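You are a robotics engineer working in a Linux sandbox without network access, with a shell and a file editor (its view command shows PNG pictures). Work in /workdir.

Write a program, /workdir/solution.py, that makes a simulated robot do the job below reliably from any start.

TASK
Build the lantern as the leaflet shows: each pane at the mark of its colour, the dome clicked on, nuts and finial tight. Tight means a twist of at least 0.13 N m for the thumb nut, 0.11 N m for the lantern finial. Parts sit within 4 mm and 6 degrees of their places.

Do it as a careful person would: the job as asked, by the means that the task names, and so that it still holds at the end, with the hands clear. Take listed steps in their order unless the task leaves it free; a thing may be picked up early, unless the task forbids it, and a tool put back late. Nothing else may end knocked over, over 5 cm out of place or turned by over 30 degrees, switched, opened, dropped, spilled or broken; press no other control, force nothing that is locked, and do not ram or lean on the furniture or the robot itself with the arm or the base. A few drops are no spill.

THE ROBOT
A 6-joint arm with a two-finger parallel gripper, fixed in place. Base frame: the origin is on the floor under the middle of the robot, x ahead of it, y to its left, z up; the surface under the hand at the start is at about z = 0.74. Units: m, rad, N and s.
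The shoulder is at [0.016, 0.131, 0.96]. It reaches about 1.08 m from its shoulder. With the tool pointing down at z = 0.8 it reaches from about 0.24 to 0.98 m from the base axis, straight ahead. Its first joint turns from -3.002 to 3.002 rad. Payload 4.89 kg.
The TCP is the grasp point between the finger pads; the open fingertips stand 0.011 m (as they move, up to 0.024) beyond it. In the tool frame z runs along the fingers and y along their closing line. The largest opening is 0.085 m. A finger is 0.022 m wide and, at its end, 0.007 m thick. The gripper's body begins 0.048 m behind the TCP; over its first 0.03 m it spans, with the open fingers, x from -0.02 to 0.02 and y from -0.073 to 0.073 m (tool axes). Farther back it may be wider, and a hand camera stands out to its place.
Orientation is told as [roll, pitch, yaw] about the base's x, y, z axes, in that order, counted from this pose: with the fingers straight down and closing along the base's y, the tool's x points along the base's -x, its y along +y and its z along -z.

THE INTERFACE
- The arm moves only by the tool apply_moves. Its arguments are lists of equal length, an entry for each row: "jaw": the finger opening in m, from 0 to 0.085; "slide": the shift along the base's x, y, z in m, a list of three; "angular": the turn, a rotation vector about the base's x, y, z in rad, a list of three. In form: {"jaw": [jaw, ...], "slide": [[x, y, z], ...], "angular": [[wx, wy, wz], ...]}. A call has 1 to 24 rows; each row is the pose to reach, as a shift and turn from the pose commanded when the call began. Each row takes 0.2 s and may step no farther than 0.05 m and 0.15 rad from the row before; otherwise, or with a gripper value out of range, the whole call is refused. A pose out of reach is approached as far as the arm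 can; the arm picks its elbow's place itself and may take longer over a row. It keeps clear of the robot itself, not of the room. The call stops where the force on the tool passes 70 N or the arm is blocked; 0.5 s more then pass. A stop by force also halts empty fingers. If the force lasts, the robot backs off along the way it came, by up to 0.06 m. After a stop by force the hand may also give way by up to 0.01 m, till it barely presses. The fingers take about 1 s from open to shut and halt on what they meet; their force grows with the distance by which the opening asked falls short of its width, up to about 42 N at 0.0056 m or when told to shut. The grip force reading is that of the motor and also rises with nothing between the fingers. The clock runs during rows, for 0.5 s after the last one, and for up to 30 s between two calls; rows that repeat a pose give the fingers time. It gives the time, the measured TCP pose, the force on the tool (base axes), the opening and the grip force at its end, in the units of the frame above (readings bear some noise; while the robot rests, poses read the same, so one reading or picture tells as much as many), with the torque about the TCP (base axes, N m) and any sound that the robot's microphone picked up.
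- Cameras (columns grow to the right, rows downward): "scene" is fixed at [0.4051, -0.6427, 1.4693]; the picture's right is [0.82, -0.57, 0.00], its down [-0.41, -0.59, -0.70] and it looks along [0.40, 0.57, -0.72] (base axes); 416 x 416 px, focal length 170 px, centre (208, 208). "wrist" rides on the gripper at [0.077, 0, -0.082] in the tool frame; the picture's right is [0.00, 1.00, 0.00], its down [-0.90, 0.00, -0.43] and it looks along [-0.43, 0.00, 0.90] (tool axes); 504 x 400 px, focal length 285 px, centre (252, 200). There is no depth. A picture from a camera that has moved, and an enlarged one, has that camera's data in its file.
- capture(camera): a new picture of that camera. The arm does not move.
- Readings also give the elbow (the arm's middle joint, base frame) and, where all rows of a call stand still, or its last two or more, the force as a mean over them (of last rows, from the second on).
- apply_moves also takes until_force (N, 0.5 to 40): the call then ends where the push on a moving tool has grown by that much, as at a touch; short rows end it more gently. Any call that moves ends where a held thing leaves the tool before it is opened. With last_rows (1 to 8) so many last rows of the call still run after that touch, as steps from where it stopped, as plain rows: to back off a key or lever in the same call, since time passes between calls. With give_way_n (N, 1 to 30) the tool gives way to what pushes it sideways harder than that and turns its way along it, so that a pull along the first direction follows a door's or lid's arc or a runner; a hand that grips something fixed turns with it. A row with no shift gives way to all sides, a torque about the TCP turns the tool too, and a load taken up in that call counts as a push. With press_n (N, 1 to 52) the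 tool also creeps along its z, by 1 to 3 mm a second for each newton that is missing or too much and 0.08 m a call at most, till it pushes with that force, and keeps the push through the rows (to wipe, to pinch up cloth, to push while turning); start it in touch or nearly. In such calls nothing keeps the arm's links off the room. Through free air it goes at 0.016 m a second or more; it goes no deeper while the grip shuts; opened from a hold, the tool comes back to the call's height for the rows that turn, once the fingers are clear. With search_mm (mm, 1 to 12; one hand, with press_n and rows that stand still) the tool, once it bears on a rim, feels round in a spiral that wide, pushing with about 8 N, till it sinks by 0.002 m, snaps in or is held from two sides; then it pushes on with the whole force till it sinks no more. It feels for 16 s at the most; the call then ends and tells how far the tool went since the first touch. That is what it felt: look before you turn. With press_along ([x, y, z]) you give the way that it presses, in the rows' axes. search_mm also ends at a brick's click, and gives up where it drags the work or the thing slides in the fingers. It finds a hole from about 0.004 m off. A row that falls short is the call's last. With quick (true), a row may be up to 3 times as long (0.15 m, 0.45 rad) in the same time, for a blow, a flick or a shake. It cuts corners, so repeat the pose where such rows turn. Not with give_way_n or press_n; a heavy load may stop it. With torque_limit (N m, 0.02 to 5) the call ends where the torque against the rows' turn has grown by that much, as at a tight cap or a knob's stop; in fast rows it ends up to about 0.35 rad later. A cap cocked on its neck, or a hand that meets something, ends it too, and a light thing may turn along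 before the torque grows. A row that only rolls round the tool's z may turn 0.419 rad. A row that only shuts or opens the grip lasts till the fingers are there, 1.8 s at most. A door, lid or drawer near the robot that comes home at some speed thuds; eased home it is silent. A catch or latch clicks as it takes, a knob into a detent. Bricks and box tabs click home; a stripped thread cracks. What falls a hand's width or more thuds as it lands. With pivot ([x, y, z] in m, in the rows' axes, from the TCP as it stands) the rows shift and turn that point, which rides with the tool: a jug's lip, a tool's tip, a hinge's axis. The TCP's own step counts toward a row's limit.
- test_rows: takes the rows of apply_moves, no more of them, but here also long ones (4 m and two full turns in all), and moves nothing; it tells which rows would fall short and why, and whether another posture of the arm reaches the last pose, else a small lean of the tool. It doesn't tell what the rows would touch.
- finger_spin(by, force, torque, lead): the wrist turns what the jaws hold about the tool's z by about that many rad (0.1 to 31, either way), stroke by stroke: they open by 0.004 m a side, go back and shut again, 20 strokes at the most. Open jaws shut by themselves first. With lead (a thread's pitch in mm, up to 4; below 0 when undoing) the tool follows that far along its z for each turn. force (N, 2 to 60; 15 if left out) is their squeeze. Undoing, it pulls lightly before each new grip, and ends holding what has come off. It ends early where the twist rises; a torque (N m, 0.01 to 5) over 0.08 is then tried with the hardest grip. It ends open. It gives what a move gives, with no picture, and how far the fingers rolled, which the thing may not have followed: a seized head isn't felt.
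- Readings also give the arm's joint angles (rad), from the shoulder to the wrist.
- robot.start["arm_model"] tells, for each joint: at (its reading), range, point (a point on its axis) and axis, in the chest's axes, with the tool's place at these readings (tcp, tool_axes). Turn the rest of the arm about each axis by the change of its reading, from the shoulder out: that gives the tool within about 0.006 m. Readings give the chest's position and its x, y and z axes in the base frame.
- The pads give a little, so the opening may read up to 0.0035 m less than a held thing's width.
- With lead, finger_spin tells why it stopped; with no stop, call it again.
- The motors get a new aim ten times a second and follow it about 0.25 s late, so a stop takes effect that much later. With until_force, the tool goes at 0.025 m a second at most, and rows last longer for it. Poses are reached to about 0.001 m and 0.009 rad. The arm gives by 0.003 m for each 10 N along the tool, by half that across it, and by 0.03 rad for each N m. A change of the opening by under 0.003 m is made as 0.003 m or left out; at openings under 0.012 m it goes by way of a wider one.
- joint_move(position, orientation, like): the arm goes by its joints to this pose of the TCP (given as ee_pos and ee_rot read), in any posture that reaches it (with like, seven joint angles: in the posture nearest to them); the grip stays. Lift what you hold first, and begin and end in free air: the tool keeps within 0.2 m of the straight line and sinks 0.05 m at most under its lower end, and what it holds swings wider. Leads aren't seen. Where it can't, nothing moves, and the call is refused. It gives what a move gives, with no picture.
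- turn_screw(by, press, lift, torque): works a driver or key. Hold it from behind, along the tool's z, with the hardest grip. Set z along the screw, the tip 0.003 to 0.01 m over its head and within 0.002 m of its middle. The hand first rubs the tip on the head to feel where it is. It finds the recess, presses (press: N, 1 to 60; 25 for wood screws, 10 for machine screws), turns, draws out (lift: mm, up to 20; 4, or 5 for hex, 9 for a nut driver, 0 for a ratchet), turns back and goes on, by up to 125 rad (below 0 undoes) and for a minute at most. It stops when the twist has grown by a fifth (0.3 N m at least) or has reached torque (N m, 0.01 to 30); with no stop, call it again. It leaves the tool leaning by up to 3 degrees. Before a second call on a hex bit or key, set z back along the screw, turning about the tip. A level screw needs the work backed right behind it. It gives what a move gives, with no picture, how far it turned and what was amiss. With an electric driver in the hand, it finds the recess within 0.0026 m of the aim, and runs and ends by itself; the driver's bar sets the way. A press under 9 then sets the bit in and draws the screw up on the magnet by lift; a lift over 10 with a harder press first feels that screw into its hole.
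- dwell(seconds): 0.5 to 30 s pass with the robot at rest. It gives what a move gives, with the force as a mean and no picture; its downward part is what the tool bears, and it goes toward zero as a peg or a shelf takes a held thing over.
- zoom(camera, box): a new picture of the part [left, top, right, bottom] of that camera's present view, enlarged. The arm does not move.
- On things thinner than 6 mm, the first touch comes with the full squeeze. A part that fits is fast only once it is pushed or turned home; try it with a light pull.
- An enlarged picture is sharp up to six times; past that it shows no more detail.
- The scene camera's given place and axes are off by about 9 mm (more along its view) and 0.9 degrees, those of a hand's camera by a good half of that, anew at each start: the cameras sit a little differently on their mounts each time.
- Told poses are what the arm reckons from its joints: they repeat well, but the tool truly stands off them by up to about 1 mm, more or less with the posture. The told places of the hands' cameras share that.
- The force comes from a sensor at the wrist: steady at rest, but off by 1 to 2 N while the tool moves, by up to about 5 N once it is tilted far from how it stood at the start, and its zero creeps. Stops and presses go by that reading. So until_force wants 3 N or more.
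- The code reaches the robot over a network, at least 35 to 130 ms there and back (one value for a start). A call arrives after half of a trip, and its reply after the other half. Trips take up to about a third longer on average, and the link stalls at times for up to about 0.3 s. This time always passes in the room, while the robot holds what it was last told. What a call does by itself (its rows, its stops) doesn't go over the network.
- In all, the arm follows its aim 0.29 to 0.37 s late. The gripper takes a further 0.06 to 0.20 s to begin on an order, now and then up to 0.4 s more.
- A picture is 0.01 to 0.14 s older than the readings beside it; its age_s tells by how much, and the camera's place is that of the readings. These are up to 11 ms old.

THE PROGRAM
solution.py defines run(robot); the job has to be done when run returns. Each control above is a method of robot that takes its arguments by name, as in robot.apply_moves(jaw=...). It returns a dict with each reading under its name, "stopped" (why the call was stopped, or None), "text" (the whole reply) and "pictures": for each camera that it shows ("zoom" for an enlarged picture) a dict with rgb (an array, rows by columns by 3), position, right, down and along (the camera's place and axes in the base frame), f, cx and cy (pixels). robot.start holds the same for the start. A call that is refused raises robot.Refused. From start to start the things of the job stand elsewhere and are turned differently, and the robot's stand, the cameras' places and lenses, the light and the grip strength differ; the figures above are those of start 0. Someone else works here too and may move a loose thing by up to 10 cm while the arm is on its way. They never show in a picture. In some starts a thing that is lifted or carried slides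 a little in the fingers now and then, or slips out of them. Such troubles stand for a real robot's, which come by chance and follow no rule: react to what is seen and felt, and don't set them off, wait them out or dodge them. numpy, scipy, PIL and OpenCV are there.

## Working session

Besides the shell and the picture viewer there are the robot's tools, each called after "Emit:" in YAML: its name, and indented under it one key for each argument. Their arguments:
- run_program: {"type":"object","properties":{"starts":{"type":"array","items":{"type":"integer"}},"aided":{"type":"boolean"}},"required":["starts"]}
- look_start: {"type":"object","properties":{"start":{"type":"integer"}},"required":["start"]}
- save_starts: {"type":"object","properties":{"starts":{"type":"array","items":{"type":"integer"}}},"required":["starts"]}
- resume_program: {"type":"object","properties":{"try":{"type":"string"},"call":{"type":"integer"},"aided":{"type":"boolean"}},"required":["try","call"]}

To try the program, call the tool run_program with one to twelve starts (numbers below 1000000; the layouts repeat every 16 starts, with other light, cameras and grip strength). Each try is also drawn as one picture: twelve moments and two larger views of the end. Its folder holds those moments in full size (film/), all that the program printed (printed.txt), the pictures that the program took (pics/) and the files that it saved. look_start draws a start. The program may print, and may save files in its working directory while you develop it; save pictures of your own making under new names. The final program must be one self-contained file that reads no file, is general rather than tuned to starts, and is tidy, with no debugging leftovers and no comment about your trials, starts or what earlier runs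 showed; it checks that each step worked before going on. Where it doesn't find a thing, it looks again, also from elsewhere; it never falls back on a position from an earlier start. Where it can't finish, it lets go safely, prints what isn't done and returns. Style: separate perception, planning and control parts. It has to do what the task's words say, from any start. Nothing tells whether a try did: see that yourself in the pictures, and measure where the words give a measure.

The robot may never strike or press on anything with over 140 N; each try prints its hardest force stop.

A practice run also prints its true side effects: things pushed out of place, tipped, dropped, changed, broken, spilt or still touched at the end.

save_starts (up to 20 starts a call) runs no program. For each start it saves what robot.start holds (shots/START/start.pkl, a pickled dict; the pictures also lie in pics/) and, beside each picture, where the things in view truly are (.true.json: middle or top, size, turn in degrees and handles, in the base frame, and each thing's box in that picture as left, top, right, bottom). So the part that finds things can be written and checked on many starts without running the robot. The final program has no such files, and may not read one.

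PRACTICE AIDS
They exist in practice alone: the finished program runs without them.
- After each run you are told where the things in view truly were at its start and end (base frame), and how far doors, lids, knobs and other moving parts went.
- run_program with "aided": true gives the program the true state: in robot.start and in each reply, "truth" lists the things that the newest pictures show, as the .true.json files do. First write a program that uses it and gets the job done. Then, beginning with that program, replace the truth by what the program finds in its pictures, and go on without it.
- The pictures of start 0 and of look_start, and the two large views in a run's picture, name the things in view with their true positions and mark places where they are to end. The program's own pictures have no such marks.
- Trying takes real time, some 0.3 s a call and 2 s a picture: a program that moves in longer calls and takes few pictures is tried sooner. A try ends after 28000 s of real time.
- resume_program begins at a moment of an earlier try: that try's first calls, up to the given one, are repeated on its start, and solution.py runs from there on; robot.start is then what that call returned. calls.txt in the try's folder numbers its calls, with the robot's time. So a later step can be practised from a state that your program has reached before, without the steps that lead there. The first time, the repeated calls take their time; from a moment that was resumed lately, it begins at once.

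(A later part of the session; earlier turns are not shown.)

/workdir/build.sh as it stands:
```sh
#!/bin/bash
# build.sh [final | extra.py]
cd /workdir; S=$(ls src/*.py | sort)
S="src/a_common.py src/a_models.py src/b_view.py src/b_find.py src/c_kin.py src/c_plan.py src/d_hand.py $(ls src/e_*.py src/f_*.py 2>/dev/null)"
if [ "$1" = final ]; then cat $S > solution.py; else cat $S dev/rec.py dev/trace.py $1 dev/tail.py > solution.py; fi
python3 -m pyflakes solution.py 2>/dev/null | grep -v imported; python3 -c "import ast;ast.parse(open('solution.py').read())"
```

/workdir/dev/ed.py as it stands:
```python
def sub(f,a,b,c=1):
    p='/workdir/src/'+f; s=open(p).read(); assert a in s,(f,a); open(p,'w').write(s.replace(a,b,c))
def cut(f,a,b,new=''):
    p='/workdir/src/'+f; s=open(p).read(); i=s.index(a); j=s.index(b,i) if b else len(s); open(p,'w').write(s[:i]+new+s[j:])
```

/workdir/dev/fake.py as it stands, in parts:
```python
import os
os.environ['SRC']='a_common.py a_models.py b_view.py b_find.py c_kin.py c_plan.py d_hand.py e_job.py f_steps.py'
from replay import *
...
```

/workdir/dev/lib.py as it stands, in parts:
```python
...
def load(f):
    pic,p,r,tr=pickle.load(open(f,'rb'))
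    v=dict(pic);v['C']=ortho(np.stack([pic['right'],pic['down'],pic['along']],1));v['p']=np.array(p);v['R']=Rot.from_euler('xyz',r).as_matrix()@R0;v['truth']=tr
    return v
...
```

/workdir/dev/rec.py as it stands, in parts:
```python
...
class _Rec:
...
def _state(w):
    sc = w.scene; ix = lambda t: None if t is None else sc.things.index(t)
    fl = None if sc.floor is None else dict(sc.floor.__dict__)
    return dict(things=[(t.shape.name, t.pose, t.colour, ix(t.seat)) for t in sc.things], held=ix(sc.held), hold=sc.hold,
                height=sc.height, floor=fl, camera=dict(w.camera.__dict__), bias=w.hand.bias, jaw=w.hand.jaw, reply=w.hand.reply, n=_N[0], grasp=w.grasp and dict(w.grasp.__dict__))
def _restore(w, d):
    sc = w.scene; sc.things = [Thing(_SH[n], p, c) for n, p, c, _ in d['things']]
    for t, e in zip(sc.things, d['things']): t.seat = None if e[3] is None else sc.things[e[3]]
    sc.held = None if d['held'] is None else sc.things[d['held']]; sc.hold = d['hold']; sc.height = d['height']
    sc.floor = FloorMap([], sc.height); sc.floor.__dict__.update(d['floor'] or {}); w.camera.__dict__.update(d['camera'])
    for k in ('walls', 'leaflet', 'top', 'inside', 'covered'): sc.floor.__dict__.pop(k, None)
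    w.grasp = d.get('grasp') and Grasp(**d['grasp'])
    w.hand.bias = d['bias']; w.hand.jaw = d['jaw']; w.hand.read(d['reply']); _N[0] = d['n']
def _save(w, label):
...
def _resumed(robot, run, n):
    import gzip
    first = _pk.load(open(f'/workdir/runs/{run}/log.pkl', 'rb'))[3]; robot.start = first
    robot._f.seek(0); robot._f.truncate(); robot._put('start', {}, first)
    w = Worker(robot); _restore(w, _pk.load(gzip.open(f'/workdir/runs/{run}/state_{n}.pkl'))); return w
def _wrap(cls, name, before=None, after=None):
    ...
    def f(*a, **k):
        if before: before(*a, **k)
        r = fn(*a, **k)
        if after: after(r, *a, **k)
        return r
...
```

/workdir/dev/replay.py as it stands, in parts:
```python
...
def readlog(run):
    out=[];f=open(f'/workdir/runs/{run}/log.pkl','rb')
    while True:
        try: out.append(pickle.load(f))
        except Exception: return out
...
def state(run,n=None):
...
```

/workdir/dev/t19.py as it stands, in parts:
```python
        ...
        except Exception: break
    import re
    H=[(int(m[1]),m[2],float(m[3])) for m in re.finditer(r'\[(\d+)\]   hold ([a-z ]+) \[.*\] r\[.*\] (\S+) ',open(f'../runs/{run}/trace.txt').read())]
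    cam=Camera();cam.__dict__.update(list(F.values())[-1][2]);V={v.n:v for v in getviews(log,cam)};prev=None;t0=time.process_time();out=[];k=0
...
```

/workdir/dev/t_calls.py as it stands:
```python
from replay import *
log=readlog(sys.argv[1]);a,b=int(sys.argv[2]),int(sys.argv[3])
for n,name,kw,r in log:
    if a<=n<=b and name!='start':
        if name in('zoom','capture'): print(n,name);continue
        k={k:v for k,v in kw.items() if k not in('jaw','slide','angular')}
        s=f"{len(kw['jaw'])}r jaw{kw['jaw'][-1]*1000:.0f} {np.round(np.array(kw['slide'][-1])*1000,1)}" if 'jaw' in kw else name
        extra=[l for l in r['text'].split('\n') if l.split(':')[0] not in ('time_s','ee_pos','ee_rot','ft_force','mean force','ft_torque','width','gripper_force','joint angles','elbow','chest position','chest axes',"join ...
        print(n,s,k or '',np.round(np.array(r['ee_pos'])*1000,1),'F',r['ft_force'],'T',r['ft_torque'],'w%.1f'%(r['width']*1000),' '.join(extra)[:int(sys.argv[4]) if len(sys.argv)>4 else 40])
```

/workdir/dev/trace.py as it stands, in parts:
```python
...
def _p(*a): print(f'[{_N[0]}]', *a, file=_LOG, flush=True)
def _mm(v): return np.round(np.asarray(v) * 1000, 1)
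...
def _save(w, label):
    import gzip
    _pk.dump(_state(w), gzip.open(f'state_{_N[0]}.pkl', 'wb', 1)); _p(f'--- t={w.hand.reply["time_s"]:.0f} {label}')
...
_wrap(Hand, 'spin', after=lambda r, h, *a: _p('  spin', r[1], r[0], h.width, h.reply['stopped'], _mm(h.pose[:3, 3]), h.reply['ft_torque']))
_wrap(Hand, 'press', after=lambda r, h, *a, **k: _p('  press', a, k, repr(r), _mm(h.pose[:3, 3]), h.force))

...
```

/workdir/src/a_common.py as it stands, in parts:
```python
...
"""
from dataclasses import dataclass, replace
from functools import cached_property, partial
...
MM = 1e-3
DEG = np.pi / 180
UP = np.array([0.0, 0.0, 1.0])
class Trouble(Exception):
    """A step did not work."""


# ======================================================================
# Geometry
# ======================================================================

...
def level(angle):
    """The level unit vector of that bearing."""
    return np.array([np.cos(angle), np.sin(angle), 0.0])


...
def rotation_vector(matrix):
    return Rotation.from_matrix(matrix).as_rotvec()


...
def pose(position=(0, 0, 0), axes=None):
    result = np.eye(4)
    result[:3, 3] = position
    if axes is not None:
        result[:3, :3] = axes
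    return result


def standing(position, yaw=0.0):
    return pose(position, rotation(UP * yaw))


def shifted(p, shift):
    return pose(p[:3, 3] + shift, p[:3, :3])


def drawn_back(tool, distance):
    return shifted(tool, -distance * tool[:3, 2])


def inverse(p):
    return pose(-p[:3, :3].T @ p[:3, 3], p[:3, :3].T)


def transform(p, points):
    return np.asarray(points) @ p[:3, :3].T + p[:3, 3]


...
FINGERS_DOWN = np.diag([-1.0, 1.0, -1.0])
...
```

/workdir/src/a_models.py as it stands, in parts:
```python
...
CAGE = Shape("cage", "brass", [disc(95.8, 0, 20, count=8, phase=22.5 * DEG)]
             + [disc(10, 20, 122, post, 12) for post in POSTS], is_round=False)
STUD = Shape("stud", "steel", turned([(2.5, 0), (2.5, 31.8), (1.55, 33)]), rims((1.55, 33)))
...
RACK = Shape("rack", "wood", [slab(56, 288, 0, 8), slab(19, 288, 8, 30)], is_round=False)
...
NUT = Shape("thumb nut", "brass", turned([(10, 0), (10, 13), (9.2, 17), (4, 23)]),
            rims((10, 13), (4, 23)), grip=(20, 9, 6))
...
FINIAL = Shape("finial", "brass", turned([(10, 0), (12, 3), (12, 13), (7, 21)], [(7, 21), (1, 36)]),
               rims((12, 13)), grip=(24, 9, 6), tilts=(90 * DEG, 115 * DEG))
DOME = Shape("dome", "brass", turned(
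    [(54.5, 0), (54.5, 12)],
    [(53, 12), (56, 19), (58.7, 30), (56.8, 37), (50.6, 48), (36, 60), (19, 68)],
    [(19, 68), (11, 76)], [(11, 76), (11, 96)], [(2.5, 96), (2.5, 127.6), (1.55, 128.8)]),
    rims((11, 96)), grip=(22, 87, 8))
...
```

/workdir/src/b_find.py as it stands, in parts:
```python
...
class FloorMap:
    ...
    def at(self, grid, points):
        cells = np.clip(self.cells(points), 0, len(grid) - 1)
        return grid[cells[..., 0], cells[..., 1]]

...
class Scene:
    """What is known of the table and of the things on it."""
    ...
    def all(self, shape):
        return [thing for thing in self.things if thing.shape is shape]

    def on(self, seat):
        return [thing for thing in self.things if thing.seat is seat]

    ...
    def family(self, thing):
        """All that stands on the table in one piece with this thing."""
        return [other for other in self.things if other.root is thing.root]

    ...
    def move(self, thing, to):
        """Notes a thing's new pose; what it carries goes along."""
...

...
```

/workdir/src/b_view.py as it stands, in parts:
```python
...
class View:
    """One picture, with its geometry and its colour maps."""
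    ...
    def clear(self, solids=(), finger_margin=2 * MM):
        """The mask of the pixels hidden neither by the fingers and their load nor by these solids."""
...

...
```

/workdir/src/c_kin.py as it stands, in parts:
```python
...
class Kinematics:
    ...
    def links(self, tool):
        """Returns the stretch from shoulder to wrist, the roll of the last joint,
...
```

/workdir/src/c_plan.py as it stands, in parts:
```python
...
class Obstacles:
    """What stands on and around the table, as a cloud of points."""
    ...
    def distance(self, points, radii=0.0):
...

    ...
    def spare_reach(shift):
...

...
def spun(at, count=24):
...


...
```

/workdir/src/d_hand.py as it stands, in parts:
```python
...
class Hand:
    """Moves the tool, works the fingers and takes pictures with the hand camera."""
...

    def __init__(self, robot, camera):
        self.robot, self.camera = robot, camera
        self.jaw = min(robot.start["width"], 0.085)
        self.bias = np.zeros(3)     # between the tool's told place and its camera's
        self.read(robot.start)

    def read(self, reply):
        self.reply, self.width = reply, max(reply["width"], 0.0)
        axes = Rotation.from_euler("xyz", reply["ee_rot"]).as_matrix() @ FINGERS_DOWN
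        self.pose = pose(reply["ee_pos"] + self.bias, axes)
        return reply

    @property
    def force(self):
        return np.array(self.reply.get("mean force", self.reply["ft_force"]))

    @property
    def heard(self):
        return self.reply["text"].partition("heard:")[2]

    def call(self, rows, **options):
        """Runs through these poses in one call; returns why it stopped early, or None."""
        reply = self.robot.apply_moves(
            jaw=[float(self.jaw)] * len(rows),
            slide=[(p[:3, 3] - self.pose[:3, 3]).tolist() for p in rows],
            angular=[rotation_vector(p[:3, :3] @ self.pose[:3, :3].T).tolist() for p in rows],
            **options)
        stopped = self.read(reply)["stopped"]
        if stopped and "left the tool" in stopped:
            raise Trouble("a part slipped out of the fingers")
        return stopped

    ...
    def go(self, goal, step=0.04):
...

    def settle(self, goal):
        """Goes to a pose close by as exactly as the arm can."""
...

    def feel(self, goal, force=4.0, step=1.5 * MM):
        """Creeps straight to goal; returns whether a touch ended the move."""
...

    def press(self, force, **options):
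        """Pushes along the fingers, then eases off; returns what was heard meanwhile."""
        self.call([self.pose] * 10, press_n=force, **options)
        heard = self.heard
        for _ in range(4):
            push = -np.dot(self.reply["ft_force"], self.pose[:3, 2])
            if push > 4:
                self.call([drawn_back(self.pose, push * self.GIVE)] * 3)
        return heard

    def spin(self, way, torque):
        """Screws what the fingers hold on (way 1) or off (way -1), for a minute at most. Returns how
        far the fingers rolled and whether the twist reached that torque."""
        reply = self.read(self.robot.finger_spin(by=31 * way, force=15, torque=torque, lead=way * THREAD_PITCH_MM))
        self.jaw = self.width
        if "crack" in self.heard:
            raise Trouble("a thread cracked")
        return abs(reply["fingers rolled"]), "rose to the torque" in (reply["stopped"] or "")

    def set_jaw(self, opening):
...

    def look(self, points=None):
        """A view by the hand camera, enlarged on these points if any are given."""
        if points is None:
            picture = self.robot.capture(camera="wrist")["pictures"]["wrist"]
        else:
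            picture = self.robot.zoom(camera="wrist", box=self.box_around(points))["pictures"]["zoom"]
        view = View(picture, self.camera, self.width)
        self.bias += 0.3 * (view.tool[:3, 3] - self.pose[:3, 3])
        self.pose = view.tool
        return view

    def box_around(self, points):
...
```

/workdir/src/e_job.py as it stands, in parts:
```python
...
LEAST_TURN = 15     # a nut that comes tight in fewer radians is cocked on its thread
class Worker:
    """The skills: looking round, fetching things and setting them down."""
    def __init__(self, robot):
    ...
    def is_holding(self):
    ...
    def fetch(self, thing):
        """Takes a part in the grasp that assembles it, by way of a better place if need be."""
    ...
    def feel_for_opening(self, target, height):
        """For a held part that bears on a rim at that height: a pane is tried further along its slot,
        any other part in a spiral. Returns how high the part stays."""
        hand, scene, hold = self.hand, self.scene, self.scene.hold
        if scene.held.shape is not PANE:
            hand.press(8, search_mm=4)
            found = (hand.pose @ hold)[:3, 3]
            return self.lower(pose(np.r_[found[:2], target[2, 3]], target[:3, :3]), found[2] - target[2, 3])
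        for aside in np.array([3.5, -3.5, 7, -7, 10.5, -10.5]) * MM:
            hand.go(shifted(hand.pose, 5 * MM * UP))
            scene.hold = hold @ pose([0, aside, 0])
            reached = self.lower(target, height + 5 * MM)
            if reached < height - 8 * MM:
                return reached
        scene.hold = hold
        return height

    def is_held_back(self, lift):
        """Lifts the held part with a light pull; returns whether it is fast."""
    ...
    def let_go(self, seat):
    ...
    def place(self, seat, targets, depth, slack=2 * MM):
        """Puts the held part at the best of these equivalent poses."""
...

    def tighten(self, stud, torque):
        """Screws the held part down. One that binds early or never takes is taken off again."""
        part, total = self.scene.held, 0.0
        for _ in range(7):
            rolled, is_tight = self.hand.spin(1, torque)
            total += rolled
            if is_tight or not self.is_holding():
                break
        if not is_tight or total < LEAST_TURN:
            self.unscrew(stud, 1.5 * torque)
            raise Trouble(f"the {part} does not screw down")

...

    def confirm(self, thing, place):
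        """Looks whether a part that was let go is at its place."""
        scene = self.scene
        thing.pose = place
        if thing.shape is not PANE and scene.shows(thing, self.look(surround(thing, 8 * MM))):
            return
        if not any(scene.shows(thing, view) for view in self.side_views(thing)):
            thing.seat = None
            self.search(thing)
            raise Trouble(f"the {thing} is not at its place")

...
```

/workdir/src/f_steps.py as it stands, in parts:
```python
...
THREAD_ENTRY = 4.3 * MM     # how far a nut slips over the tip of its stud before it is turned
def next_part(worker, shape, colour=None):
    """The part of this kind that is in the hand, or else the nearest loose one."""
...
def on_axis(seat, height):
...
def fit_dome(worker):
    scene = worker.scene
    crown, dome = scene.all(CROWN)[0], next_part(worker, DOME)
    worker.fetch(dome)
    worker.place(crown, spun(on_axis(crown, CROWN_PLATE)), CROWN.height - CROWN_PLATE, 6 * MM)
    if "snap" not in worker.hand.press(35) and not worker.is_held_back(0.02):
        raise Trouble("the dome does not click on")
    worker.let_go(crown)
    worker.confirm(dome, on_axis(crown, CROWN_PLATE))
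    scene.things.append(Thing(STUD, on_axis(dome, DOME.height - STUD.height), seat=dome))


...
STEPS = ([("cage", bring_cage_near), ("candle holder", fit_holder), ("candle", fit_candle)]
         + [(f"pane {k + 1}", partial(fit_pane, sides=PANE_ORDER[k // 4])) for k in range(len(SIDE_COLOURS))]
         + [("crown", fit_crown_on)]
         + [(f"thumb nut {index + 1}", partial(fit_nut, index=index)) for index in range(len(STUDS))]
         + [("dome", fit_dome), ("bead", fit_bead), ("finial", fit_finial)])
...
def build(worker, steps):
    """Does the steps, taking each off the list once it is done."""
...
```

```bash
cd /workdir/dev && python3 - <<'EOF'
from ed import *
sub('a_common.py','''    """A step did not work."""
''','''    """A step did not work."""


class Impasse(Exception):
    """A step did not work, and trying again would not help."""
''')
sub('a_common.py','from dataclasses import','import re\nfrom dataclasses import')
cut('d_hand.py','    def __init__(self, robot, camera):','    def call(self','''    def __init__(self, robot, camera):
        self.robot, self.camera = robot, camera
        self.jaw = min(robot.start["width"], 0.085)
        self.bias = np.zeros(3)     # between the tool's told place and its camera's
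        self.catch = None           # the last sound of the dome's catch: "snap" shut or "pop" open
        self.read(robot.start)

    def listen(self, reply):
        self.heard = reply["text"].partition("heard:")[2].partition("\\n")[0]
        self.catch = [self.catch, *re.findall("snap|pop", self.heard)][-1]
        return reply

    def read(self, reply):
        self.reply, self.width = self.listen(reply), max(reply["width"], 0.0)
        axes = Rotation.from_euler("xyz", reply["ee_rot"]).as_matrix() @ FINGERS_DOWN
        self.pose = pose(reply["ee_pos"] + self.bias, axes)
        return reply

''')
cut('d_hand.py','    def press(self, force','    def spin(','''    def ease_off(self):
        for _ in range(4):
            push = -np.dot(self.reply["ft_force"], self.pose[:3, 2])
            if push > 4:
                self.call([drawn_back(self.pose, push * self.GIVE)] * 3)

    def push(self, force):
        """Pushes slowly along the fingers, up to that force."""
        self.feel(drawn_back(self.pose, -0.021), force, MM)
        self.ease_off()

    def feel_round(self):
        """Feels in a spiral for the opening that the held part bears on the rim of."""
        self.call([self.pose] * 10, press_n=8, search_mm=4)
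        self.ease_off()

''')
sub('d_hand.py','''raise Trouble("a thread cracked")''','''raise Impasse("a thread cracked")''')
sub('d_hand.py','''            picture = self.robot.capture(camera="wrist")["pictures"]["wrist"]
        else:
            picture = self.robot.zoom(camera="wrist", box=self.box_around(points))["pictures"]["zoom"]
        view = View(picture, self.camera, self.width)
''','''            name, reply = "wrist", self.robot.capture(camera="wrist")
        else:
            name, reply = "zoom", self.robot.zoom(camera="wrist", box=self.box_around(points))
        view = View(self.listen(reply)["pictures"][name], self.camera, self.width)
''')
sub('e_job.py','hand.press(8, search_mm=4)','hand.feel_round()')
cut('e_job.py','    def tighten(self','    def confirm(','''    def click_dome(self):
        """Pushes down on the dome, or on what it carries; returns whether its catch snapped shut."""
        self.hand.set_jaw(0.0)
        for force in (28, 38):
            if self.hand.catch != "snap":
                self.hand.push(force)
        return self.hand.catch == "snap"

    def tighten(self, stud, torque):
        """Screws the held part down. One that binds early or never takes is taken off again.
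        A thread that takes with a jerk may open the dome's catch, which is then shut anew."""
        hand, part, total = self.hand, self.scene.held, 0.0
        for _ in range(7):
            if hand.catch == "pop" and not self.click_dome():
                self.let_go(stud)
                raise Impasse("the dome has come off its click")
            rolled, is_tight = hand.spin(1, torque)
            total += rolled
            if is_tight and hand.catch != "pop" or not self.is_holding():
                break
        if not is_tight or total < LEAST_TURN:
            self.unscrew(stud, 1.5 * torque)
            raise Trouble(f"the {part} does not screw down")

    def unscrew(self, stud, torque):
        for _ in range(3):
            self.hand.spin(-1, torque)
            self.hand.set_jaw(0.0)
            if not self.is_held_back(0.015):
                return
        self.let_go(stud)
        raise Impasse("a thread has jammed")

''')
sub('f_steps.py','''    if "snap" not in worker.hand.press(35) and not worker.is_held_back(0.02):''','''    if not worker.click_dome() and not worker.is_held_back(0.02):''')
EOF
python3 - <<'EOF'
import re
p='/workdir/dev/trace.py';s=open(p).read()
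s=s.replace("_wrap(Hand, 'press', after=lambda r, h, *a, **k: _p('  press', a, k, repr(r), _mm(h.pose[:3, 3]), h.force))","_wrap(Hand, 'push', after=lambda r, h, *a, **k: _p('  push', a, h.catch, _mm(h.pose[:3, 3]), h.force))\nHand.force = property(lambda h: np.array(h.reply.get('mean force', h.reply['ft_force'])))")
open(p,'w').write(s)
p='/workdir/dev/rec.py';s=open(p).read()
s=s.replace("jaw=w.hand.jaw, reply","jaw=w.hand.jaw, catch=w.hand.catch, reply").replace("w.hand.bias = d['bias'];","w.hand.catch = d.get('catch'); w.hand.bias = d['bias'];")
open(p,'w').write(s)
EOF
cat > nospin.py <<'EOF'

def _no_spin(self, stud, torque):
    if self.hand.catch == "pop": _p('POPPED; clicked again:', self.click_dome())
Worker.tighten = _no_spin
_confirm = Worker.confirm
Worker.confirm = lambda w, thing, place: None if thing.shape in (NUT, FINIAL) else _confirm(w, thing, place)
EOF
cat > x4.py <<'EOF'

def run(robot):
    worker = _resumed(robot, '036_start65', 487); worker.hand.catch = 'snap'
    build(worker, STEPS[18:]); _save(worker, 'end')
EOF
grep -n "\.force" ../src/*.py; cd ..; ./build.sh dev/x4.py
```

```text
(no output)
```

```bash
cd /workdir/dev && cat > psim.py <<'EOF'
# planning-only simulation with perfect perception: psim.py seed0 seed1 [mode]
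import os
os.environ['SRC']='a_common.py a_models.py b_view.py b_find.py c_kin.py c_plan.py d_hand.py e_job.py f_steps.py'
from replay import *
import copy
BASE={}
for d in sorted(glob.glob('/workdir/runs/0[23]*')):
    s=int(d.split('start')[1]);fs=sorted(glob.glob(d+'/state_*.pkl'),key=lambda f:int(f.split('_')[-1][:-4]))
    if len(fs)>3 and fs[0].endswith('state_0.pkl'): BASE[s%16]=(os.path.basename(d),int(fs[1].split('_')[-1][:-4]))
class R:
    class Refused(Exception): pass
LOG=[];rng=None
def call(self,rows,**o):
    for p in rows:
        if np.linalg.norm(p[:3,3]-self.pose[:3,3])>0.0501 or np.linalg.norm(rotation_vector(p[:3,:3]@self.pose[:3,:3].T))>0.1501: raise Exception('row too long')
        if W.kinematics.spare_reach(p)<-4*MM or abs(W.kinematics.links(p)[1])>W.kinematics.roll_limit+0.12: LOG.append('out of reach')
        self.pose=p
    self.width=self.jaw if self.jaw else getattr(self,'gw',0.0);self.n=getattr(self,'n',0)+1
    if self.jaw: self.gw=0.0
Hand.call=call
Hand.look=lambda s,p=None: type('V',(),{'tool':s.pose})()
def push(s,f): s.catch='snap'
Hand.push=push
Hand.spin=lambda s,w,t:(37,True)
def refit(s,t,views,radius=0.012):
    if not t.seat: s.move(t,shifted(t.pose,rng.normal(0,0.5*MM,3)*[1,1,0]))
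    return True
Scene.refit=refit;Scene.shows=lambda s,t,v:True
Worker.check_hold=lambda s,lifted=True:None
def lower(s,target,rise,force=4): s.hand.settle(target@inverse(s.scene.hold));return 0.0
Worker.lower=lower
_close=Worker.close_on
def close_on(s,t,g):
    s.hand.settle(t.pose@g.tool);s.hand.gw=g.width;s.hand.set_jaw(0.0)
    if not g.final: LOG.append(f'{t.shape.name[:6]}{g.lean/DEG:.0f}')
Worker.close_on=close_on
_ti=Trouble.__init__
def ti(s,*a): LOG.append(f'TROUBLE({a[0]})');_ti(s,*a)
Trouble.__init__=ti
def fits(sc,K,t,to,gap):
    fam=sc.family(t);pts=np.vstack([transform(to@inverse(t.pose)@f.pose,f.shape.surface) for f in fam])
    return Obstacles(K,sc,fam).distance(pts)>gap and sc.floor.at(sc.floor.inside,pts).min()>0.02
def trial(seed,mode):
    global W,rng
    rng=np.random.default_rng(seed);LOG.clear();lay=sorted(BASE)[seed%len(BASE)];run,n=BASE[lay]
    R.start=pickle.load(open(f'/workdir/runs/{run}/log.pkl','rb'))[3]
    W=Worker(R);cam,sc=state(run,n);W.scene=sc;K=W.kinematics;W.hand.jaw=0
    for k in ('walls','leaflet','top','inside','covered'): sc.floor.__dict__.pop(k,None)
    roots=[t for t in sc.things if t.seat is None]
    if mode>=2:
        for t in roots:
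            for _ in range(10):
                turn=rng.uniform(-.25,.25) if t.shape is RACK else rng.uniform(-np.pi,np.pi)
                c=pose(t.middle);to=shifted(c@standing((0,0,0),turn)@inverse(c)@t.pose,rng.normal(0,0.012,3)*[1,1,0])
                if fits(sc,K,t,to,0.03): sc.move(t,to);break
    moved=''
    if mode>=1:
        t=[t for t in roots if t.shape not in (CAGE,RACK)][rng.integers(len(roots)-3)]
        for _ in range(20):
            c=pose(t.middle);to=shifted(c@standing((0,0,0),rng.uniform(-.5,.5))@inverse(c)@t.pose,rng.uniform(.04,.1)*level(rng.uniform(0,7)))
            if fits(sc,K,t,to,0.012): sc.move(t,to);moved=t.shape.name;break
    steps=list(STEPS);t0=time.process_time()
    try: build(W,steps);res='ok'
    except Exception as e: res=f'FAIL {steps[0][0]}: {e!r}'
    short=[]
    for l in LOG:
        if l not in short[-2:]: short.append(l)
    print(seed,'L',lay,res,'| moved',moved,'|',len(sc.things),W.hand.n,f'{time.process_time()-t0:.0f}s',' '.join(short)[:230],flush=True)
    return W
if __name__=='__main__':
    print(BASE)
    for seed in range(int(sys.argv[1]),int(sys.argv[2])): trial(seed,int(sys.argv[3]))
EOF
OMP_NUM_THREADS=1 timeout 500 python3 psim.py 0 3 2
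```

```text
{0: ('030_start32', 68), 1: ('036_start65', 55), 3: ('023_start19', 75), 10: ('023_start26', 56), 11: ('023_start27', 66), 5: ('036_start69', 53), 7: ('036_start71', 53), 8: ('036_start72', 47), 9: ('030_start41', 64), 13: ('030_start45', 72), 15: ('036_start79', 52), 6: ('036_start70', 56), 12: ('032_start60', 72), 14: ('032_start62', 55)}
0 L 0 ok | moved candle | 26 243 5s candle15 pane30
1 L 1 ok | moved thumb nut | 26 237 5s pane15 pane30 pane50 finial45
2 L 3 ok | moved thumb nut | 26 245 5s pane15 pane30 thumb 15 finial45
```

```bash
cd /workdir/dev && (OMP_NUM_THREADS=1 OPENBLAS_NUM_THREADS=1 nohup nice python3 psim.py 0 280 2 > psim_a.txt 2>&1 &)
```

```text
(no output)
```

Emit:
resume_program:
  try: "036_start65"
  call: 487
  aided: true

```text
start 65: the program ran to its end; ended at 1132 s after 42 calls; force stops 0; side effects: none; picture: runs/038_start65/film.png
truly, at the start (base frame, m): lantern cage middle [0.618, 0.35, 0.807], turned -111.0 degrees; lantern pane middle [0.526, 0.76, 0.798], turned 15.0 degrees; lantern pane middle [0.544, 0.69, 0.798], turned 15.0 degrees; lantern pane middle [0.563, 0.621, 0.798], turned 15.0 degrees; lantern pane middle [0.581, 0.551, 0.798], turned 15.0 degrees; lantern pane middle [0.746, 0.769, 0.798], turned -9.0 degrees; lantern pane middle [0.724, 0.627, 0.798], turned -9.0 degrees; lantern pane middle [0.713, 0.555, 0.798], turned -9.0 degrees; candle holder middle [0.812, 0.513, 0.774], turned 178.0 degrees; short candle middle [0.798, 0.36, 0.769], turned -22.0 degrees; lantern crown middle [0.615, 0.116, 0.75], turned -86.0 degrees; lantern bead middle [0.652, -0.14, 0.752], turned 62.0 degrees; thumb nut middle [0.456, -0.07, 0.751], turned -158.0 degrees; thumb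 nut middle [0.53, -0.143, 0.751], turned 174.0 degrees; lantern dome middle [0.819, 0.079, 0.804], turned -82.0 degrees; lantern finial middle [0.7, -0.023, 0.752], turned 161.0 degrees
truly, at the end (base frame, m): lantern cage middle [0.617, 0.35, 0.807], turned -110.0 degrees; lantern pane middle [0.648, 0.282, 0.81], turned -65.0 degrees; lantern pane middle [0.55, 0.319, 0.81], turned -155.0 degrees; lantern pane middle [0.59, 0.28, 0.81], turned -110.0 degrees; lantern crown middle [0.617, 0.35, 0.872], turned -110.0 degrees; lantern bead middle [0.617, 0.35, 0.974], turned 117.0 degrees; thumb nut middle [0.614, 0.431, 0.882], turned 137.0 degrees; thumb nut middle [0.536, 0.347, 0.882], turned 78.0 degrees; thumb nut middle [0.62, 0.269, 0.882], turned 167.0 degrees; thumb nut middle [0.698, 0.353, 0.882], turned -152.0 degrees; lantern dome middle [0.617, 0.35, 0.931], turned -56.0 degrees; lantern finial middle [0.617, 0.35, 1.004], turned 72.0 degrees
```

```bash
cd /workdir; tail -14 runs/038_start65/trace.txt | cut -c1-200; grep -c ok dev/psim_a.txt; grep -E "FAIL|TROUBLE|reach" dev/psim_a.txt | cut -c1-260 | head -60
```

```text
[502]   lower -1.0 [ 1.4  3.1 -1.2]
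[504]   grasp finial [ 0.785 -0.194  0.739] lean 0 w 24
[507]   refit finial [0.6 0.5 0. ] r[0. 0. 0.] 0.97 252
[513]   hold finial [ 0.1  0.3 -0. ] r[-0. -0.  0.] 0.95 270 w22.8
[517]   refit stud [ 0.2 -0.1  0. ] r[0. 0. 0.] 0.95 52
[519]   hold finial [-0.  0.  0.] r[ 0.  -0.1  0. ] 0.95 272 w22.8
[522]   lower 0.4 [ 0.7  1.  -0.1]
[523]   spin False 18.326 0.0343 None [ 616.4  350.7 1016.2] [-0.14, 0.07, -0.01]
[524]   spin False 15.708 0.0343 None [ 616.7  350.  1014.5] [-0.21, 0.11, -0.01]
[525]   spin True 3.718 0.0343 the twist at the wrist rose to the torque asked for [ 616.7  350.  1014. ] [-0.05, 0.1, -0.01]
[528]   refit finial [-0.2 -0.5  0. ] r[0. 0. 0.] 0.99 275
[528]   shows finial True
[529] --- t=1132 end
[529] END
69
22 L 10 FAIL candle holder: Trouble('no grasp reaches the candle holder') | moved candle holder | 25 9 3s TROUBLE(no grasp reaches the candle holder)
46 L 6 FAIL finial: Trouble('the finial cannot be taken from above') | moved thumb nut | 26 384 7s pane15 pane30 finial90 TROUBLE(the finial cannot be taken from above)
60 L 6 FAIL finial: Trouble('the finial cannot be taken from above') | moved thumb nut | 26 385 7s pane15 pane30 finial90 TROUBLE(the finial cannot be taken from above)
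```

```bash
cd /workdir/dev && cat > x5.py <<'EOF'

def run(robot):
    worker = _resumed(robot, '036_start65', 442); scene = worker.scene
    click = Worker.click_dome
    Worker.click_dome = lambda w: True
    build(worker, STEPS[16:18]); Worker.click_dome = click
    worker.hand.catch = 'pop'
    build(worker, STEPS[18:]); _save(worker, 'end')
EOF
cd ..; ./build.sh dev/x5.py
```

```text
(no output)
```

Emit:
resume_program:
  try: "036_start65"
  call: 442
  aided: true

```text
start 65: the program ran to its end; ended at 1017 s after 99 calls; force stops 0; side effects: none; picture: runs/039_start65/film.png
truly, at the start (base frame, m): lantern cage middle [0.618, 0.35, 0.807], turned -111.0 degrees; lantern pane middle [0.526, 0.76, 0.798], turned 15.0 degrees; lantern pane middle [0.544, 0.69, 0.798], turned 15.0 degrees; lantern pane middle [0.563, 0.621, 0.798], turned 15.0 degrees; lantern pane middle [0.581, 0.551, 0.798], turned 15.0 degrees; lantern pane middle [0.746, 0.769, 0.798], turned -9.0 degrees; lantern pane middle [0.724, 0.627, 0.798], turned -9.0 degrees; lantern pane middle [0.713, 0.555, 0.798], turned -9.0 degrees; candle holder middle [0.812, 0.513, 0.774], turned 178.0 degrees; short candle middle [0.798, 0.36, 0.769], turned -22.0 degrees; lantern crown middle [0.615, 0.116, 0.75], turned -86.0 degrees; lantern bead middle [0.652, -0.14, 0.752], turned 62.0 degrees; thumb nut middle [0.456, -0.07, 0.751], turned -158.0 degrees; thumb nut middle [0.53, -0.143, 0.751], turned 174.0 degrees; lantern dome middle [0.819, 0.079, 0.804], turned -82.0 degrees; lantern finial middle [0.7, -0.023, 0.752], turned 161.0 degrees
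truly, at the end (base frame, m): lantern cage middle [0.617, 0.35, 0.807], turned -110.0 degrees; lantern pane middle [0.648, 0.282, 0.81], turned -65.0 degrees; lantern pane middle [0.55, 0.319, 0.81], turned -155.0 degrees; lantern pane middle [0.59, 0.28, 0.81], turned -110.0 degrees; lantern crown middle [0.617, 0.35, 0.872], turned -110.0 degrees; lantern bead middle [0.617, 0.35, 0.974], turned 121.0 degrees; thumb nut middle [0.614, 0.431, 0.882], turned 137.0 degrees; thumb nut middle [0.536, 0.347, 0.882], turned 78.0 degrees; thumb nut middle [0.62, 0.269, 0.882], turned 167.0 degrees; thumb nut middle [0.698, 0.353, 0.882], turned -152.0 degrees; lantern dome middle [0.618, 0.35, 0.93], turned -54.0 degrees; lantern finial middle [0.618, 0.35, 1.009], turned 93.0 degrees; pane holder middle [0.553, 0.655, 0.755], turned -75.0 degrees; pane holder middle [0.729, 0.662, 0.755], turned -99.0 degrees; leaflet middle [1.008, 0.296, 0.873], turned -91.0 degrees
exception
```

```bash
cd /workdir; tail -24 runs/039_start65/trace.txt | cut -c1-200; cd dev; python3 t_calls.py 039_start65 528 545 250; grep -c ok psim_a.txt; grep -E "FAIL|TROUBLE|reach" psim_a.txt | cut -c1-260 | head -60
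```

```text
[504]   grasp finial [ 0.785 -0.194  0.739] lean 0 w 24
[507]   refit finial [-0.2  0.3  0. ] r[0. 0. 0.] 0.97 252
[514]   hold finial [0.3 0.4 0. ] r[ 0.  -0.1 -0. ] 0.96 280 w22.8
[518]   refit stud [ 0.1 -0.4  0. ] r[0. 0. 0.] 0.95 52
[520]   hold finial [-0.1 -0.   0.1] r[-0.  -0.1  0. ] 0.95 283 w22.8
[522]   lower 3.1 [ 0.3  1.3 -3.4]
[525]   refit stud [2.3 1.6 0. ] r[0. 0. 0.] 0.19 9
[527]   refit cage [-0.4 -0.1  0. ] r[ 0.   0.  -0.1] 0.92 55
[529]   hold finial [-0. -0.  0.] r[ 0.  0. -0.] 0.96 285 w22.8
[531]   lower 4.7 [ 1.   0.7 -0.6]
[535]   lower 0.4 [ 1.4  0.6 -0.5]
[538]   push (28,) pop [ 617.1  349.7 1005.2] [ 1.    0.78 -0.11]
[539]   push (38,) pop [ 617.5  350.2 1004.5] [ 0.2 -0.6  2.4]
[541] Traceback (most recent call last):
  File "solution.py", line 2561, in run
  File "solution.py", line 2558, in run
  File "solution.py", line 2442, in build
  File "solution.py", line 2499, in f
  File "solution.py", line 2433, in persist
  File "solution.py", line 2417, in fit_finial
  File "solution.py", line 2383, in screw_on
  File "solution.py", line 2223, in tighten
<run_path>.Impasse: the dome has come off its click

528 12r jaw0 [  0.9   8.4 -15.9]  [ 617.8  350.7 1033.9] F [0.7, 1.0, -3.0] T [-0.17, 0.09, -0.03] w22.8 
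529 zoom
530 4r jaw0 [-0.3 -0.5 -7. ]  [ 617.3  350.3 1027. ] F [0.5, 1.4, -3.1] T [-0.07, 0.17, -0.01] w22.8 
531 23r jaw0 [  0.4  -0.  -17.4] {'until_force': 4.0} [ 617.6  350.  1021.3] F [1.0, 0.7, -0.6] T [-0.15, 0.22, -0.01] w22.8 stopped in row 10: the force on the tool changed by as much as was asked; the commanded pose now lies on the row's line, as far along as the tool got
532 10r jaw0 [0. 0. 0.] {'press_n': 8, 'search_mm': 4} [ 616.9  350.7 1016.9] F [-1.0, -1.5, 7.7] T [-0.14, 0.21, 0.0] w22.8 the tool went since the first touch: [-0.0003, 0.0009, -0.0017]
533 3r jaw0 [-0.   0.   3.1]  [ 616.9  350.4 1017. ] F [0.9, 0.6, 1.4] T [-0.18, 0.21, -0.03] w22.8 
534 4r jaw0 [ 0.1 -0.  -0. ]  [ 616.9  350.4 1017. ] F [1.0, 0.6, 1.6] T [-0.17, 0.21, -0.03] w22.8 
535 11r jaw0 [ 0.1 -0.  -7.4] {'until_force': 4.0} [ 616.9  350.4 1017. ] F [1.4, 0.6, -0.5] T [-0.11, 0.19, -0.02] w22.8 stopped in row 5: the force on the tool changed by as much as was asked; the commanded pose now lies on the row's line, as far along as the tool got
536 22r jaw0 [  0.  -0. -21.] {'until_force': 28} [ 617.   350.3 1005.3] F [-1.1, -0.3, 19.6] T [-0.18, 0.18, -0.01] w22.8 
537 3r jaw0 [-0.1 -0.   7.8]  [ 617.   350.3 1005.3] F [0.4, 0.8, 4.3] T [-0.11, 0.01, -0.02] w22.8 
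538 3r jaw0 [-0.  -0.   1.7]  [ 617.2  350.2 1005.4] F [1.1, 0.6, -0.4] T [-0.23, -0.08, -0.02] w22.8 
539 23r jaw0 [  0.1   0.  -21. ] {'until_force': 38} [ 617.6  350.7 1004.7] F [0.2, -0.6, 2.4] T [-0.15, -0.03, -0.01] w22.8 stopped in row 22: the force on the tool changed by as much as was asked; the commanded pose now lies on the row's line, as far along as the tool got
540 2r jaw37 [0. 0. 0.]  [ 617.8  350.7 1003.9] F [0.7, 1.1, 0.0] T [-0.16, 0.1, -0.02] w37.2 
541 6r jaw37 [-0.  -0.2 47.6]  [ 617.4  350.7 1051. ] F [1.0, 1.0, -1.3] T [-0.15, 0.14, -0.02] w37.2 
118
22 L 10 FAIL candle holder: Trouble('no grasp reaches the candle holder') | moved candle holder | 25 9 3s TROUBLE(no grasp reaches the candle holder)
46 L 6 FAIL finial: Trouble('the finial cannot be taken from above') | moved thumb nut | 26 384 7s pane15 pane30 finial90 TROUBLE(the finial cannot be taken from above)
60 L 6 FAIL finial: Trouble('the finial cannot be taken from above') | moved thumb nut | 26 385 7s pane15 pane30 finial90 TROUBLE(the finial cannot be taken from above)
88 L 6 FAIL finial: Trouble('the finial cannot be taken from above') | moved thumb nut | 26 385 7s pane15 pane30 finial90 TROUBLE(the finial cannot be taken from above)
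111 L 15 FAIL pane 8: Trouble('no grasp reaches the blue pane') | moved thumb nut | 25 183 4s cage45 candle30 pane15 pane30 pane50 rack20 TROUBLE(no grasp reaches the blue pane)
120 L 10 FAIL candle holder: Trouble('no grasp reaches the candle holder') | moved candle holder | 25 9 3s TROUBLE(no grasp reaches the candle holder)
```

```bash
cd /workdir && grep -n -E "heard|lower|---" runs/039_start65/trace.txt | cut -c1-150; cd dev; python3 - <<'EOF'
from replay import *
for run in ('039_start65','037_start65'):
  print(run);last=None
  for n,name,kw,r in readlog(run):
    if 'heard' in r.get('text',''): print(n,name,r['text'].partition('heard:')[2][:30].split('\n')[0])
    d=[(t['centre'],t['tilt'],t['yaw'],t['foot_top_z']) for t in r.get('truth') or [] if 'dome' in t['name']]
    if d and d!=last and n>455: print(n,name,d);last=d
EOF
```

```text
1:[442] --- t=830 [(16, 'dome')]
9:[460]   lower 1.9 [ 0.2  1.5 -2.1]
12:[463] --- t=865 [(17, 'bead')]
20:[482]   lower 1.5 [ 0.4  1.1 -0.2]
23:[486] --- t=904 [(18, 'finial')]
28:[502]   lower -0.4 [ 1.4  2.9 -1.7]
34:[522]   lower 3.1 [ 0.3  1.3 -3.4]
38:[531]   lower 4.7 [ 1.   0.7 -0.6]
39:[535]   lower 0.4 [ 1.4  0.6 -0.5]
039_start65
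457 zoom [([0.617, 0.35, 0.958], 1, -57.0, [0.893, 1.023])]
458 apply_moves [([0.618, 0.35, 0.951], 0, -57.0, [0.886, 1.016])]
459 apply_moves [([0.617, 0.35, 0.934], 0, -58.0, [0.869, 0.999])]
460 apply_moves [([0.617, 0.35, 0.932], 0, -58.0, [0.867, 0.997])]
461 apply_moves [([0.617, 0.35, 0.932], 0, -57.0, [0.867, 0.996])]
481 apply_moves [([0.618, 0.35, 0.932], 0, -57.0, [0.867, 0.997])]
482 apply_moves [([0.617, 0.35, 0.932], 0, -57.0, [0.867, 0.996])]
522 apply_moves [([0.618, 0.35, 0.933], 0, -57.0, [0.868, 0.998])]
523 apply_moves [([0.618, 0.349, 0.948], 1, -57.0, [0.882, 1.014])]
524 apply_moves [([0.618, 0.35, 0.959], 0, -57.0, [0.894, 1.024])]
526 apply_moves [([0.618, 0.35, 0.963], 6, 8.0, [0.892, 1.034])]
529 zoom [([0.618, 0.35, 0.947], 1, -57.0, [0.882, 1.012])]
530 apply_moves [([0.618, 0.349, 0.94], 0, -57.0, [0.875, 1.005])]
531 apply_moves [([0.617, 0.349, 0.932], 0, -57.0, [0.867, 0.996])]
532 apply_moves [([0.618, 0.35, 0.932], 0, -54.0, [0.867, 0.996])]
533 apply_moves [([0.618, 0.35, 0.932], 0, -53.0, [0.867, 0.996])]
536 apply_moves [([0.618, 0.35, 0.93], 0, -53.0, [0.866, 0.995])]
538 apply_moves [([0.618, 0.35, 0.931], 0, -53.0, [0.866, 0.995])]
539 apply_moves [([0.618, 0.35, 0.931], 0, -54.0, [0.866, 0.996])]
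540 apply_moves [([0.618, 0.35, 0.93], 0, -54.0, [0.866, 0.995])]
037_start65
456 apply_moves [([0.616, 0.351, 0.959], 0, -58.0, [0.894, 1.024])]
458 apply_moves [([0.617, 0.349, 0.952], 0, -58.0, [0.887, 1.017])]
459 apply_moves [([0.617, 0.35, 0.951], 1, -58.0, [0.886, 1.017])]
460 apply_moves [([0.617, 0.351, 0.935], 0, -58.0, [0.87, 1.0])]
461 apply_moves [([0.617, 0.35, 0.932], 0, -58.0, [0.867, 0.997])]
462 apply_moves [([0.617, 0.35, 0.932], 0, -58.0, [0.867, 0.996])]
465 apply_moves [([0.617, 0.351, 0.932], 0, -58.0, [0.867, 0.996])]
466 apply_moves  snap
466 apply_moves [([0.617, 0.35, 0.931], 0, -58.0, [0.866, 0.995])]
467 apply_moves [([0.618, 0.35, 0.935], 0, -58.0, [0.87, 0.999])]
468 apply_moves [([0.618, 0.35, 0.935], 0, -58.0, [0.871, 1.0])]
469 apply_moves [([0.618, 0.351, 0.935], 0, -58.0, [0.871, 1.0])]
470 apply_moves [([0.617, 0.35, 0.943], 1, -57.0, [0.877, 1.009])]
471 apply_moves [([0.617, 0.35, 0.936], 1, -57.0, [0.87, 1.001])]
472 apply_moves [([0.618, 0.35, 0.931], 0, -57.0, [0.866, 0.995])]
480 apply_moves [([0.617, 0.35, 0.931], 0, -57.0, [0.866, 0.995])]
481 apply_moves [([0.617, 0.35, 0.935], 0, -57.0, [0.87, 0.999])]
482 apply_moves [([0.617, 0.35, 0.935], 0, -57.0, [0.871, 1.0])]
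485 apply_moves [([0.617, 0.35, 0.943], 0, -57.0, [0.878, 1.008])]
486 apply_moves [([0.617, 0.35, 0.935], 0, -57.0, [0.871, 1.0])]
487 apply_moves [([0.617, 0.35, 0.931], 0, -57.0, [0.866, 0.995])]
```

```bash
cd /workdir/dev && cat > x6.py <<'EOF'

def run(robot):
    worker = _resumed(robot, '036_start65', 442); scene = worker.scene; hand = worker.hand
    Worker.click_dome = lambda w: True
    build(worker, STEPS[16:18])
    stud = scene.on(scene.all(DOME)[0])[0]
    worker.fetch(next_part(worker, FINIAL))
    worker.place(stud, spun(on_axis(stud, STUD.height - THREAD_ENTRY)), THREAD_ENTRY + MM, 4 * MM)
    def tell(label):
        _p(label, _mm(hand.pose[:3, 3]), hand.force, repr(hand.heard), hand.reply['stopped'] and 'stopped', [(t['name'][-6:], t['centre'][2]) for t in _T['now'] if t['name'][-4:] in ('dome', 'cage', 'nial', 'rown')])
    def pull_test():
        z = hand.pose
        hand.go(shifted(z, 8 * MM * UP), 2 * MM); tell('pulled')
        hand.go(z, 2 * MM); tell('back')
    tell('placed'); pull_test()
    hand.feel(drawn_back(hand.pose, -0.021), 28, MM); tell('push28'); hand.ease_off(); pull_test()
    hand.feel(drawn_back(hand.pose, -0.021), 38, MM); tell('push38'); hand.ease_off(); pull_test()
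    hand.call([hand.pose] * 10, press_n=35); tell('press35'); hand.ease_off(); pull_test()
    z = hand.pose
    hand.call([shifted(z, 0.012 * UP)] * 3, quick=True); tell('jerk')
    hand.go(z, 2 * MM); tell('back'); pull_test()
    hand.feel(drawn_back(hand.pose, -0.021), 38, MM); tell('push38'); hand.ease_off(); pull_test()
    _save(worker, 'end')
EOF
cd ..; ./build.sh dev/x6.py
```

```text
(no output)
```

Emit:
resume_program:
  try: "036_start65"
  call: 442
  aided: true

```text
start 65: the program ran to its end; ended at 1049 s after 113 calls; force stops 0; side effects: lantern bead is still touched; lantern finial is still touched; picture: runs/040_start65/film.png
truly, at the start (base frame, m): lantern cage middle [0.618, 0.35, 0.807], turned -111.0 degrees; lantern pane middle [0.526, 0.76, 0.798], turned 15.0 degrees; lantern pane middle [0.544, 0.69, 0.798], turned 15.0 degrees; lantern pane middle [0.563, 0.621, 0.798], turned 15.0 degrees; lantern pane middle [0.581, 0.551, 0.798], turned 15.0 degrees; lantern pane middle [0.746, 0.769, 0.798], turned -9.0 degrees; lantern pane middle [0.724, 0.627, 0.798], turned -9.0 degrees; lantern pane middle [0.713, 0.555, 0.798], turned -9.0 degrees; candle holder middle [0.812, 0.513, 0.774], turned 178.0 degrees; short candle middle [0.798, 0.36, 0.769], turned -22.0 degrees; lantern crown middle [0.615, 0.116, 0.75], turned -86.0 degrees; lantern bead middle [0.652, -0.14, 0.752], turned 62.0 degrees; thumb nut middle [0.456, -0.07, 0.751], turned -158.0 degrees; thumb nut middle [0.53, -0.143, 0.751], turned 174.0 degrees; lantern dome middle [0.819, 0.079, 0.804], turned -82.0 degrees; lantern finial middle [0.7, -0.023, 0.752], turned 161.0 degrees
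truly, at the end (base frame, m): lantern cage middle [0.617, 0.35, 0.807], turned -110.0 degrees; lantern pane middle [0.648, 0.283, 0.81], turned -65.0 degrees; lantern pane middle [0.549, 0.319, 0.81], turned -155.0 degrees; lantern pane middle [0.59, 0.28, 0.81], turned -110.0 degrees; lantern crown middle [0.618, 0.351, 0.874], turned -110.0 degrees; lantern bead middle [0.619, 0.352, 0.976], turned 120.0 degrees; thumb nut middle [0.614, 0.431, 0.882], turned 137.0 degrees; thumb nut middle [0.536, 0.347, 0.882], turned 78.0 degrees; thumb nut middle [0.62, 0.269, 0.882], turned 167.0 degrees; thumb nut middle [0.698, 0.353, 0.882], turned -152.0 degrees; lantern dome middle [0.618, 0.351, 0.932], turned -54.0 degrees; lantern finial middle [0.618, 0.351, 1.011], turned 93.0 degrees; pane holder middle [0.553, 0.655, 0.755], turned -75.0 degrees; pane holder middle [0.729, 0.662, 0.755], turned -99.0 degrees; leaflet middle [1.008, 0.296, 0.873], turned -91.0 degrees
```

```bash
cd /workdir; tail -32 runs/040_start65/trace.txt | cut -c1-200;  cd dev; grep -c ok psim_a.txt; grep -E "FAIL|TROUBLE|reach" psim_a.txt | cut -c1-200 | tail -n +7
```

```text
[510]   hold finial [1.2 0.4 0.1] r[ 0.  -0.1 -0. ] 0.96 278 w22.8
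[514]   refit stud [0.2 0.2 0. ] r[0. 0. 0.] 0.96 52
[516]   hold finial [-0.2  0.   0.2] r[ 0.  -0.1  0. ] 0.96 280 w22.8
[519]   lower 4.9 [ 0.   1.  -0.6]
[522]   refit stud [0.1 0.1 0. ] r[0. 0. 0.] 0.96 52
[524]   hold finial [-0.1  0.   0.2] r[-0.  -0.1  0. ] 0.96 282 w22.8
[527]   lower 6.3 [ 0.9  0.8 -1.1]
[531]   lower 0.8 [1.6 1.  0.4]
[531] placed [ 615.8  350.2 1017.5] [1.6 1.  0.4] '' stopped [('n cage', 0.807), (' crown', 0.872), ('n dome', 0.932)]
[532] pulled [ 615.7  350.6 1023.9] [ 1.3  0.6 -3.7] '' None [('n cage', 0.807), (' crown', 0.872), ('n dome', 0.938)]
[533] back [ 615.1  349.6 1018.4] [ 0.5  0.8 -2.9] '' None [('n cage', 0.807), (' crown', 0.872), ('n dome', 0.933)]
[534] push28 [ 615.8  350.2 1008. ] [ 1.4  0.8 19.6] '' None [('n cage', 0.807), (' crown', 0.872), ('n dome', 0.932)]
[537] pulled [ 615.3  349.9 1014.8] [ 0.4  1.1 -3.7] '' None [('n cage', 0.807), (' crown', 0.872), ('n dome', 0.938)]
[538] back [ 615.4  349.8 1008.5] [ 1.1  0.9 -4. ] '' None [('n cage', 0.807), (' crown', 0.872), ('n dome', 0.932)]
[539] push38 [ 615.8  350.2 1004.9] [-4.1 -1.2 31.1] '' None [('n cage', 0.807), (' crown', 0.872), ('n dome', 0.93)]
[542] pulled [ 615.7  349.8 1010.6] [ 0.7  0.7 -3.8] '' None [('n cage', 0.807), (' crown', 0.872), ('n dome', 0.936)]
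[543] back [ 616.1  350.4 1006.3] [0.  0.1 1.4] '' None [('n cage', 0.807), (' crown', 0.872), ('n dome', 0.932)]
[544]     heard  snap
[544] press35 [ 616.   350.1 1004.8] [-3.4  -1.06 28.62] ' snap' None [('n cage', 0.807), (' crown', 0.872), ('n dome', 0.931)]
[547] pulled [ 615.9  350.2 1009.6] [ 1.4  0.6 -7.9] '' None [('n cage', 0.807), (' crown', 0.877), ('n dome', 0.935)]
[548] back [ 616.2  350.5 1005.6] [ 1.5  0.7 -6. ] '' None [('n cage', 0.807), (' crown', 0.873), ('n dome', 0.932)]
[549]     heard  pop
[549] jerk [ 615.4  349.8 1018.6] [ 1.11  0.82 -7.56] ' pop' None [('n cage', 0.807), (' crown', 0.872), ('n dome', 0.944)]
[550] back [ 615.8  350.9 1006.5] [ 0.1  0.9 -2.5] '' None [('n cage', 0.807), (' crown', 0.872), ('n dome', 0.932)]
[551] pulled [ 616.   350.8 1013.5] [ 0.5  1.  -3.5] '' None [('n cage', 0.807), (' crown', 0.872), ('n dome', 0.939)]
[552] back [ 616.2  350.7 1007.2] [ 0.7  0.5 -2.4] '' None [('n cage', 0.807), (' crown', 0.872), ('n dome', 0.933)]
[553]     heard  snap
[553] push38 [ 617.3  351.1 1004.8] [-0.2  0.5 -0.7] ' snap' stopped [('n cage', 0.807), (' crown', 0.872), ('n dome', 0.931)]
[554] pulled [ 617.2  351.1 1009.4] [-0.2  0.4 -9.8] '' None [('n cage', 0.807), (' crown', 0.877), ('n dome', 0.935)]
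[555] back [ 617.5  351.  1006.2] [ 0.9  0.  -6.1] '' None [('n cage', 0.807), (' crown', 0.874), ('n dome', 0.932)]
[555] --- t=1048 end
[555] END
195
144 L 6 FAIL finial: Trouble('the finial cannot be taken from above') | moved candle holder | 26 386 7s pane15 pane30 finial90 TROUBLE(the finial cannot be taken from above)
152 L 14 FAIL finial: Trouble('no grasp reaches the finial') | moved thumb nut | 26 195 4s TROUBLE(no grasp reaches the finial)
158 L 6 FAIL finial: Trouble('the finial cannot be taken from above') | moved dome | 26 385 7s pane15 pane30 finial90 TROUBLE(the finial cannot be taken from above)
167 L 15 ok | moved thumb nut | 26 284 6s cage45 candle15 pane15 pane30 pane40 out of reach rack0 pane50 finial45
170 L 3 ok | moved candle | 26 251 5s pane15 pane30 pane40 out of reach thumb 15 finial45
172 L 6 FAIL finial: Trouble('the finial cannot be taken from above') | moved thumb nut | 26 385 5s pane15 pane30 finial90 TROUBLE(the finial cannot be taken from above)
180 L 14 FAIL finial: Trouble('no grasp reaches the finial') | moved candle | 26 192 3s TROUBLE(no grasp reaches the finial)
186 L 6 FAIL finial: Trouble('the finial cannot be taken from above') | moved thumb nut | 26 372 5s pane15 finial90 TROUBLE(the finial cannot be taken from above)
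195 L 15 ok | moved thumb nut | 26 275 4s cage45 candle30 pane15 pane30 rack0 pane40 out of reach finial45
196 L 0 FAIL pane 8: Trouble('no grasp reaches the rack') | moved candle | 25 134 3s pane15 pane30 pane40 TROUBLE(no grasp reaches the rack)
197 L 1 ok | moved dome | 26 235 4s pane15 pane30 pane50 out of reach finial45
200 L 6 FAIL finial: Trouble('the finial cannot be taken from above') | moved finial | 26 387 5s pane15 pane30 finial90 TROUBLE(the finial cannot be taken from above)
208 L 14 FAIL finial: Trouble('no grasp reaches the finial') | moved finial | 26 206 4s pane15 TROUBLE(no grasp reaches the finial)
210 L 0 FAIL pane 8: Trouble('no grasp reaches the rack') | moved thumb nut | 25 147 3s candle15 pane30 pane40 TROUBLE(no grasp reaches the rack)
```

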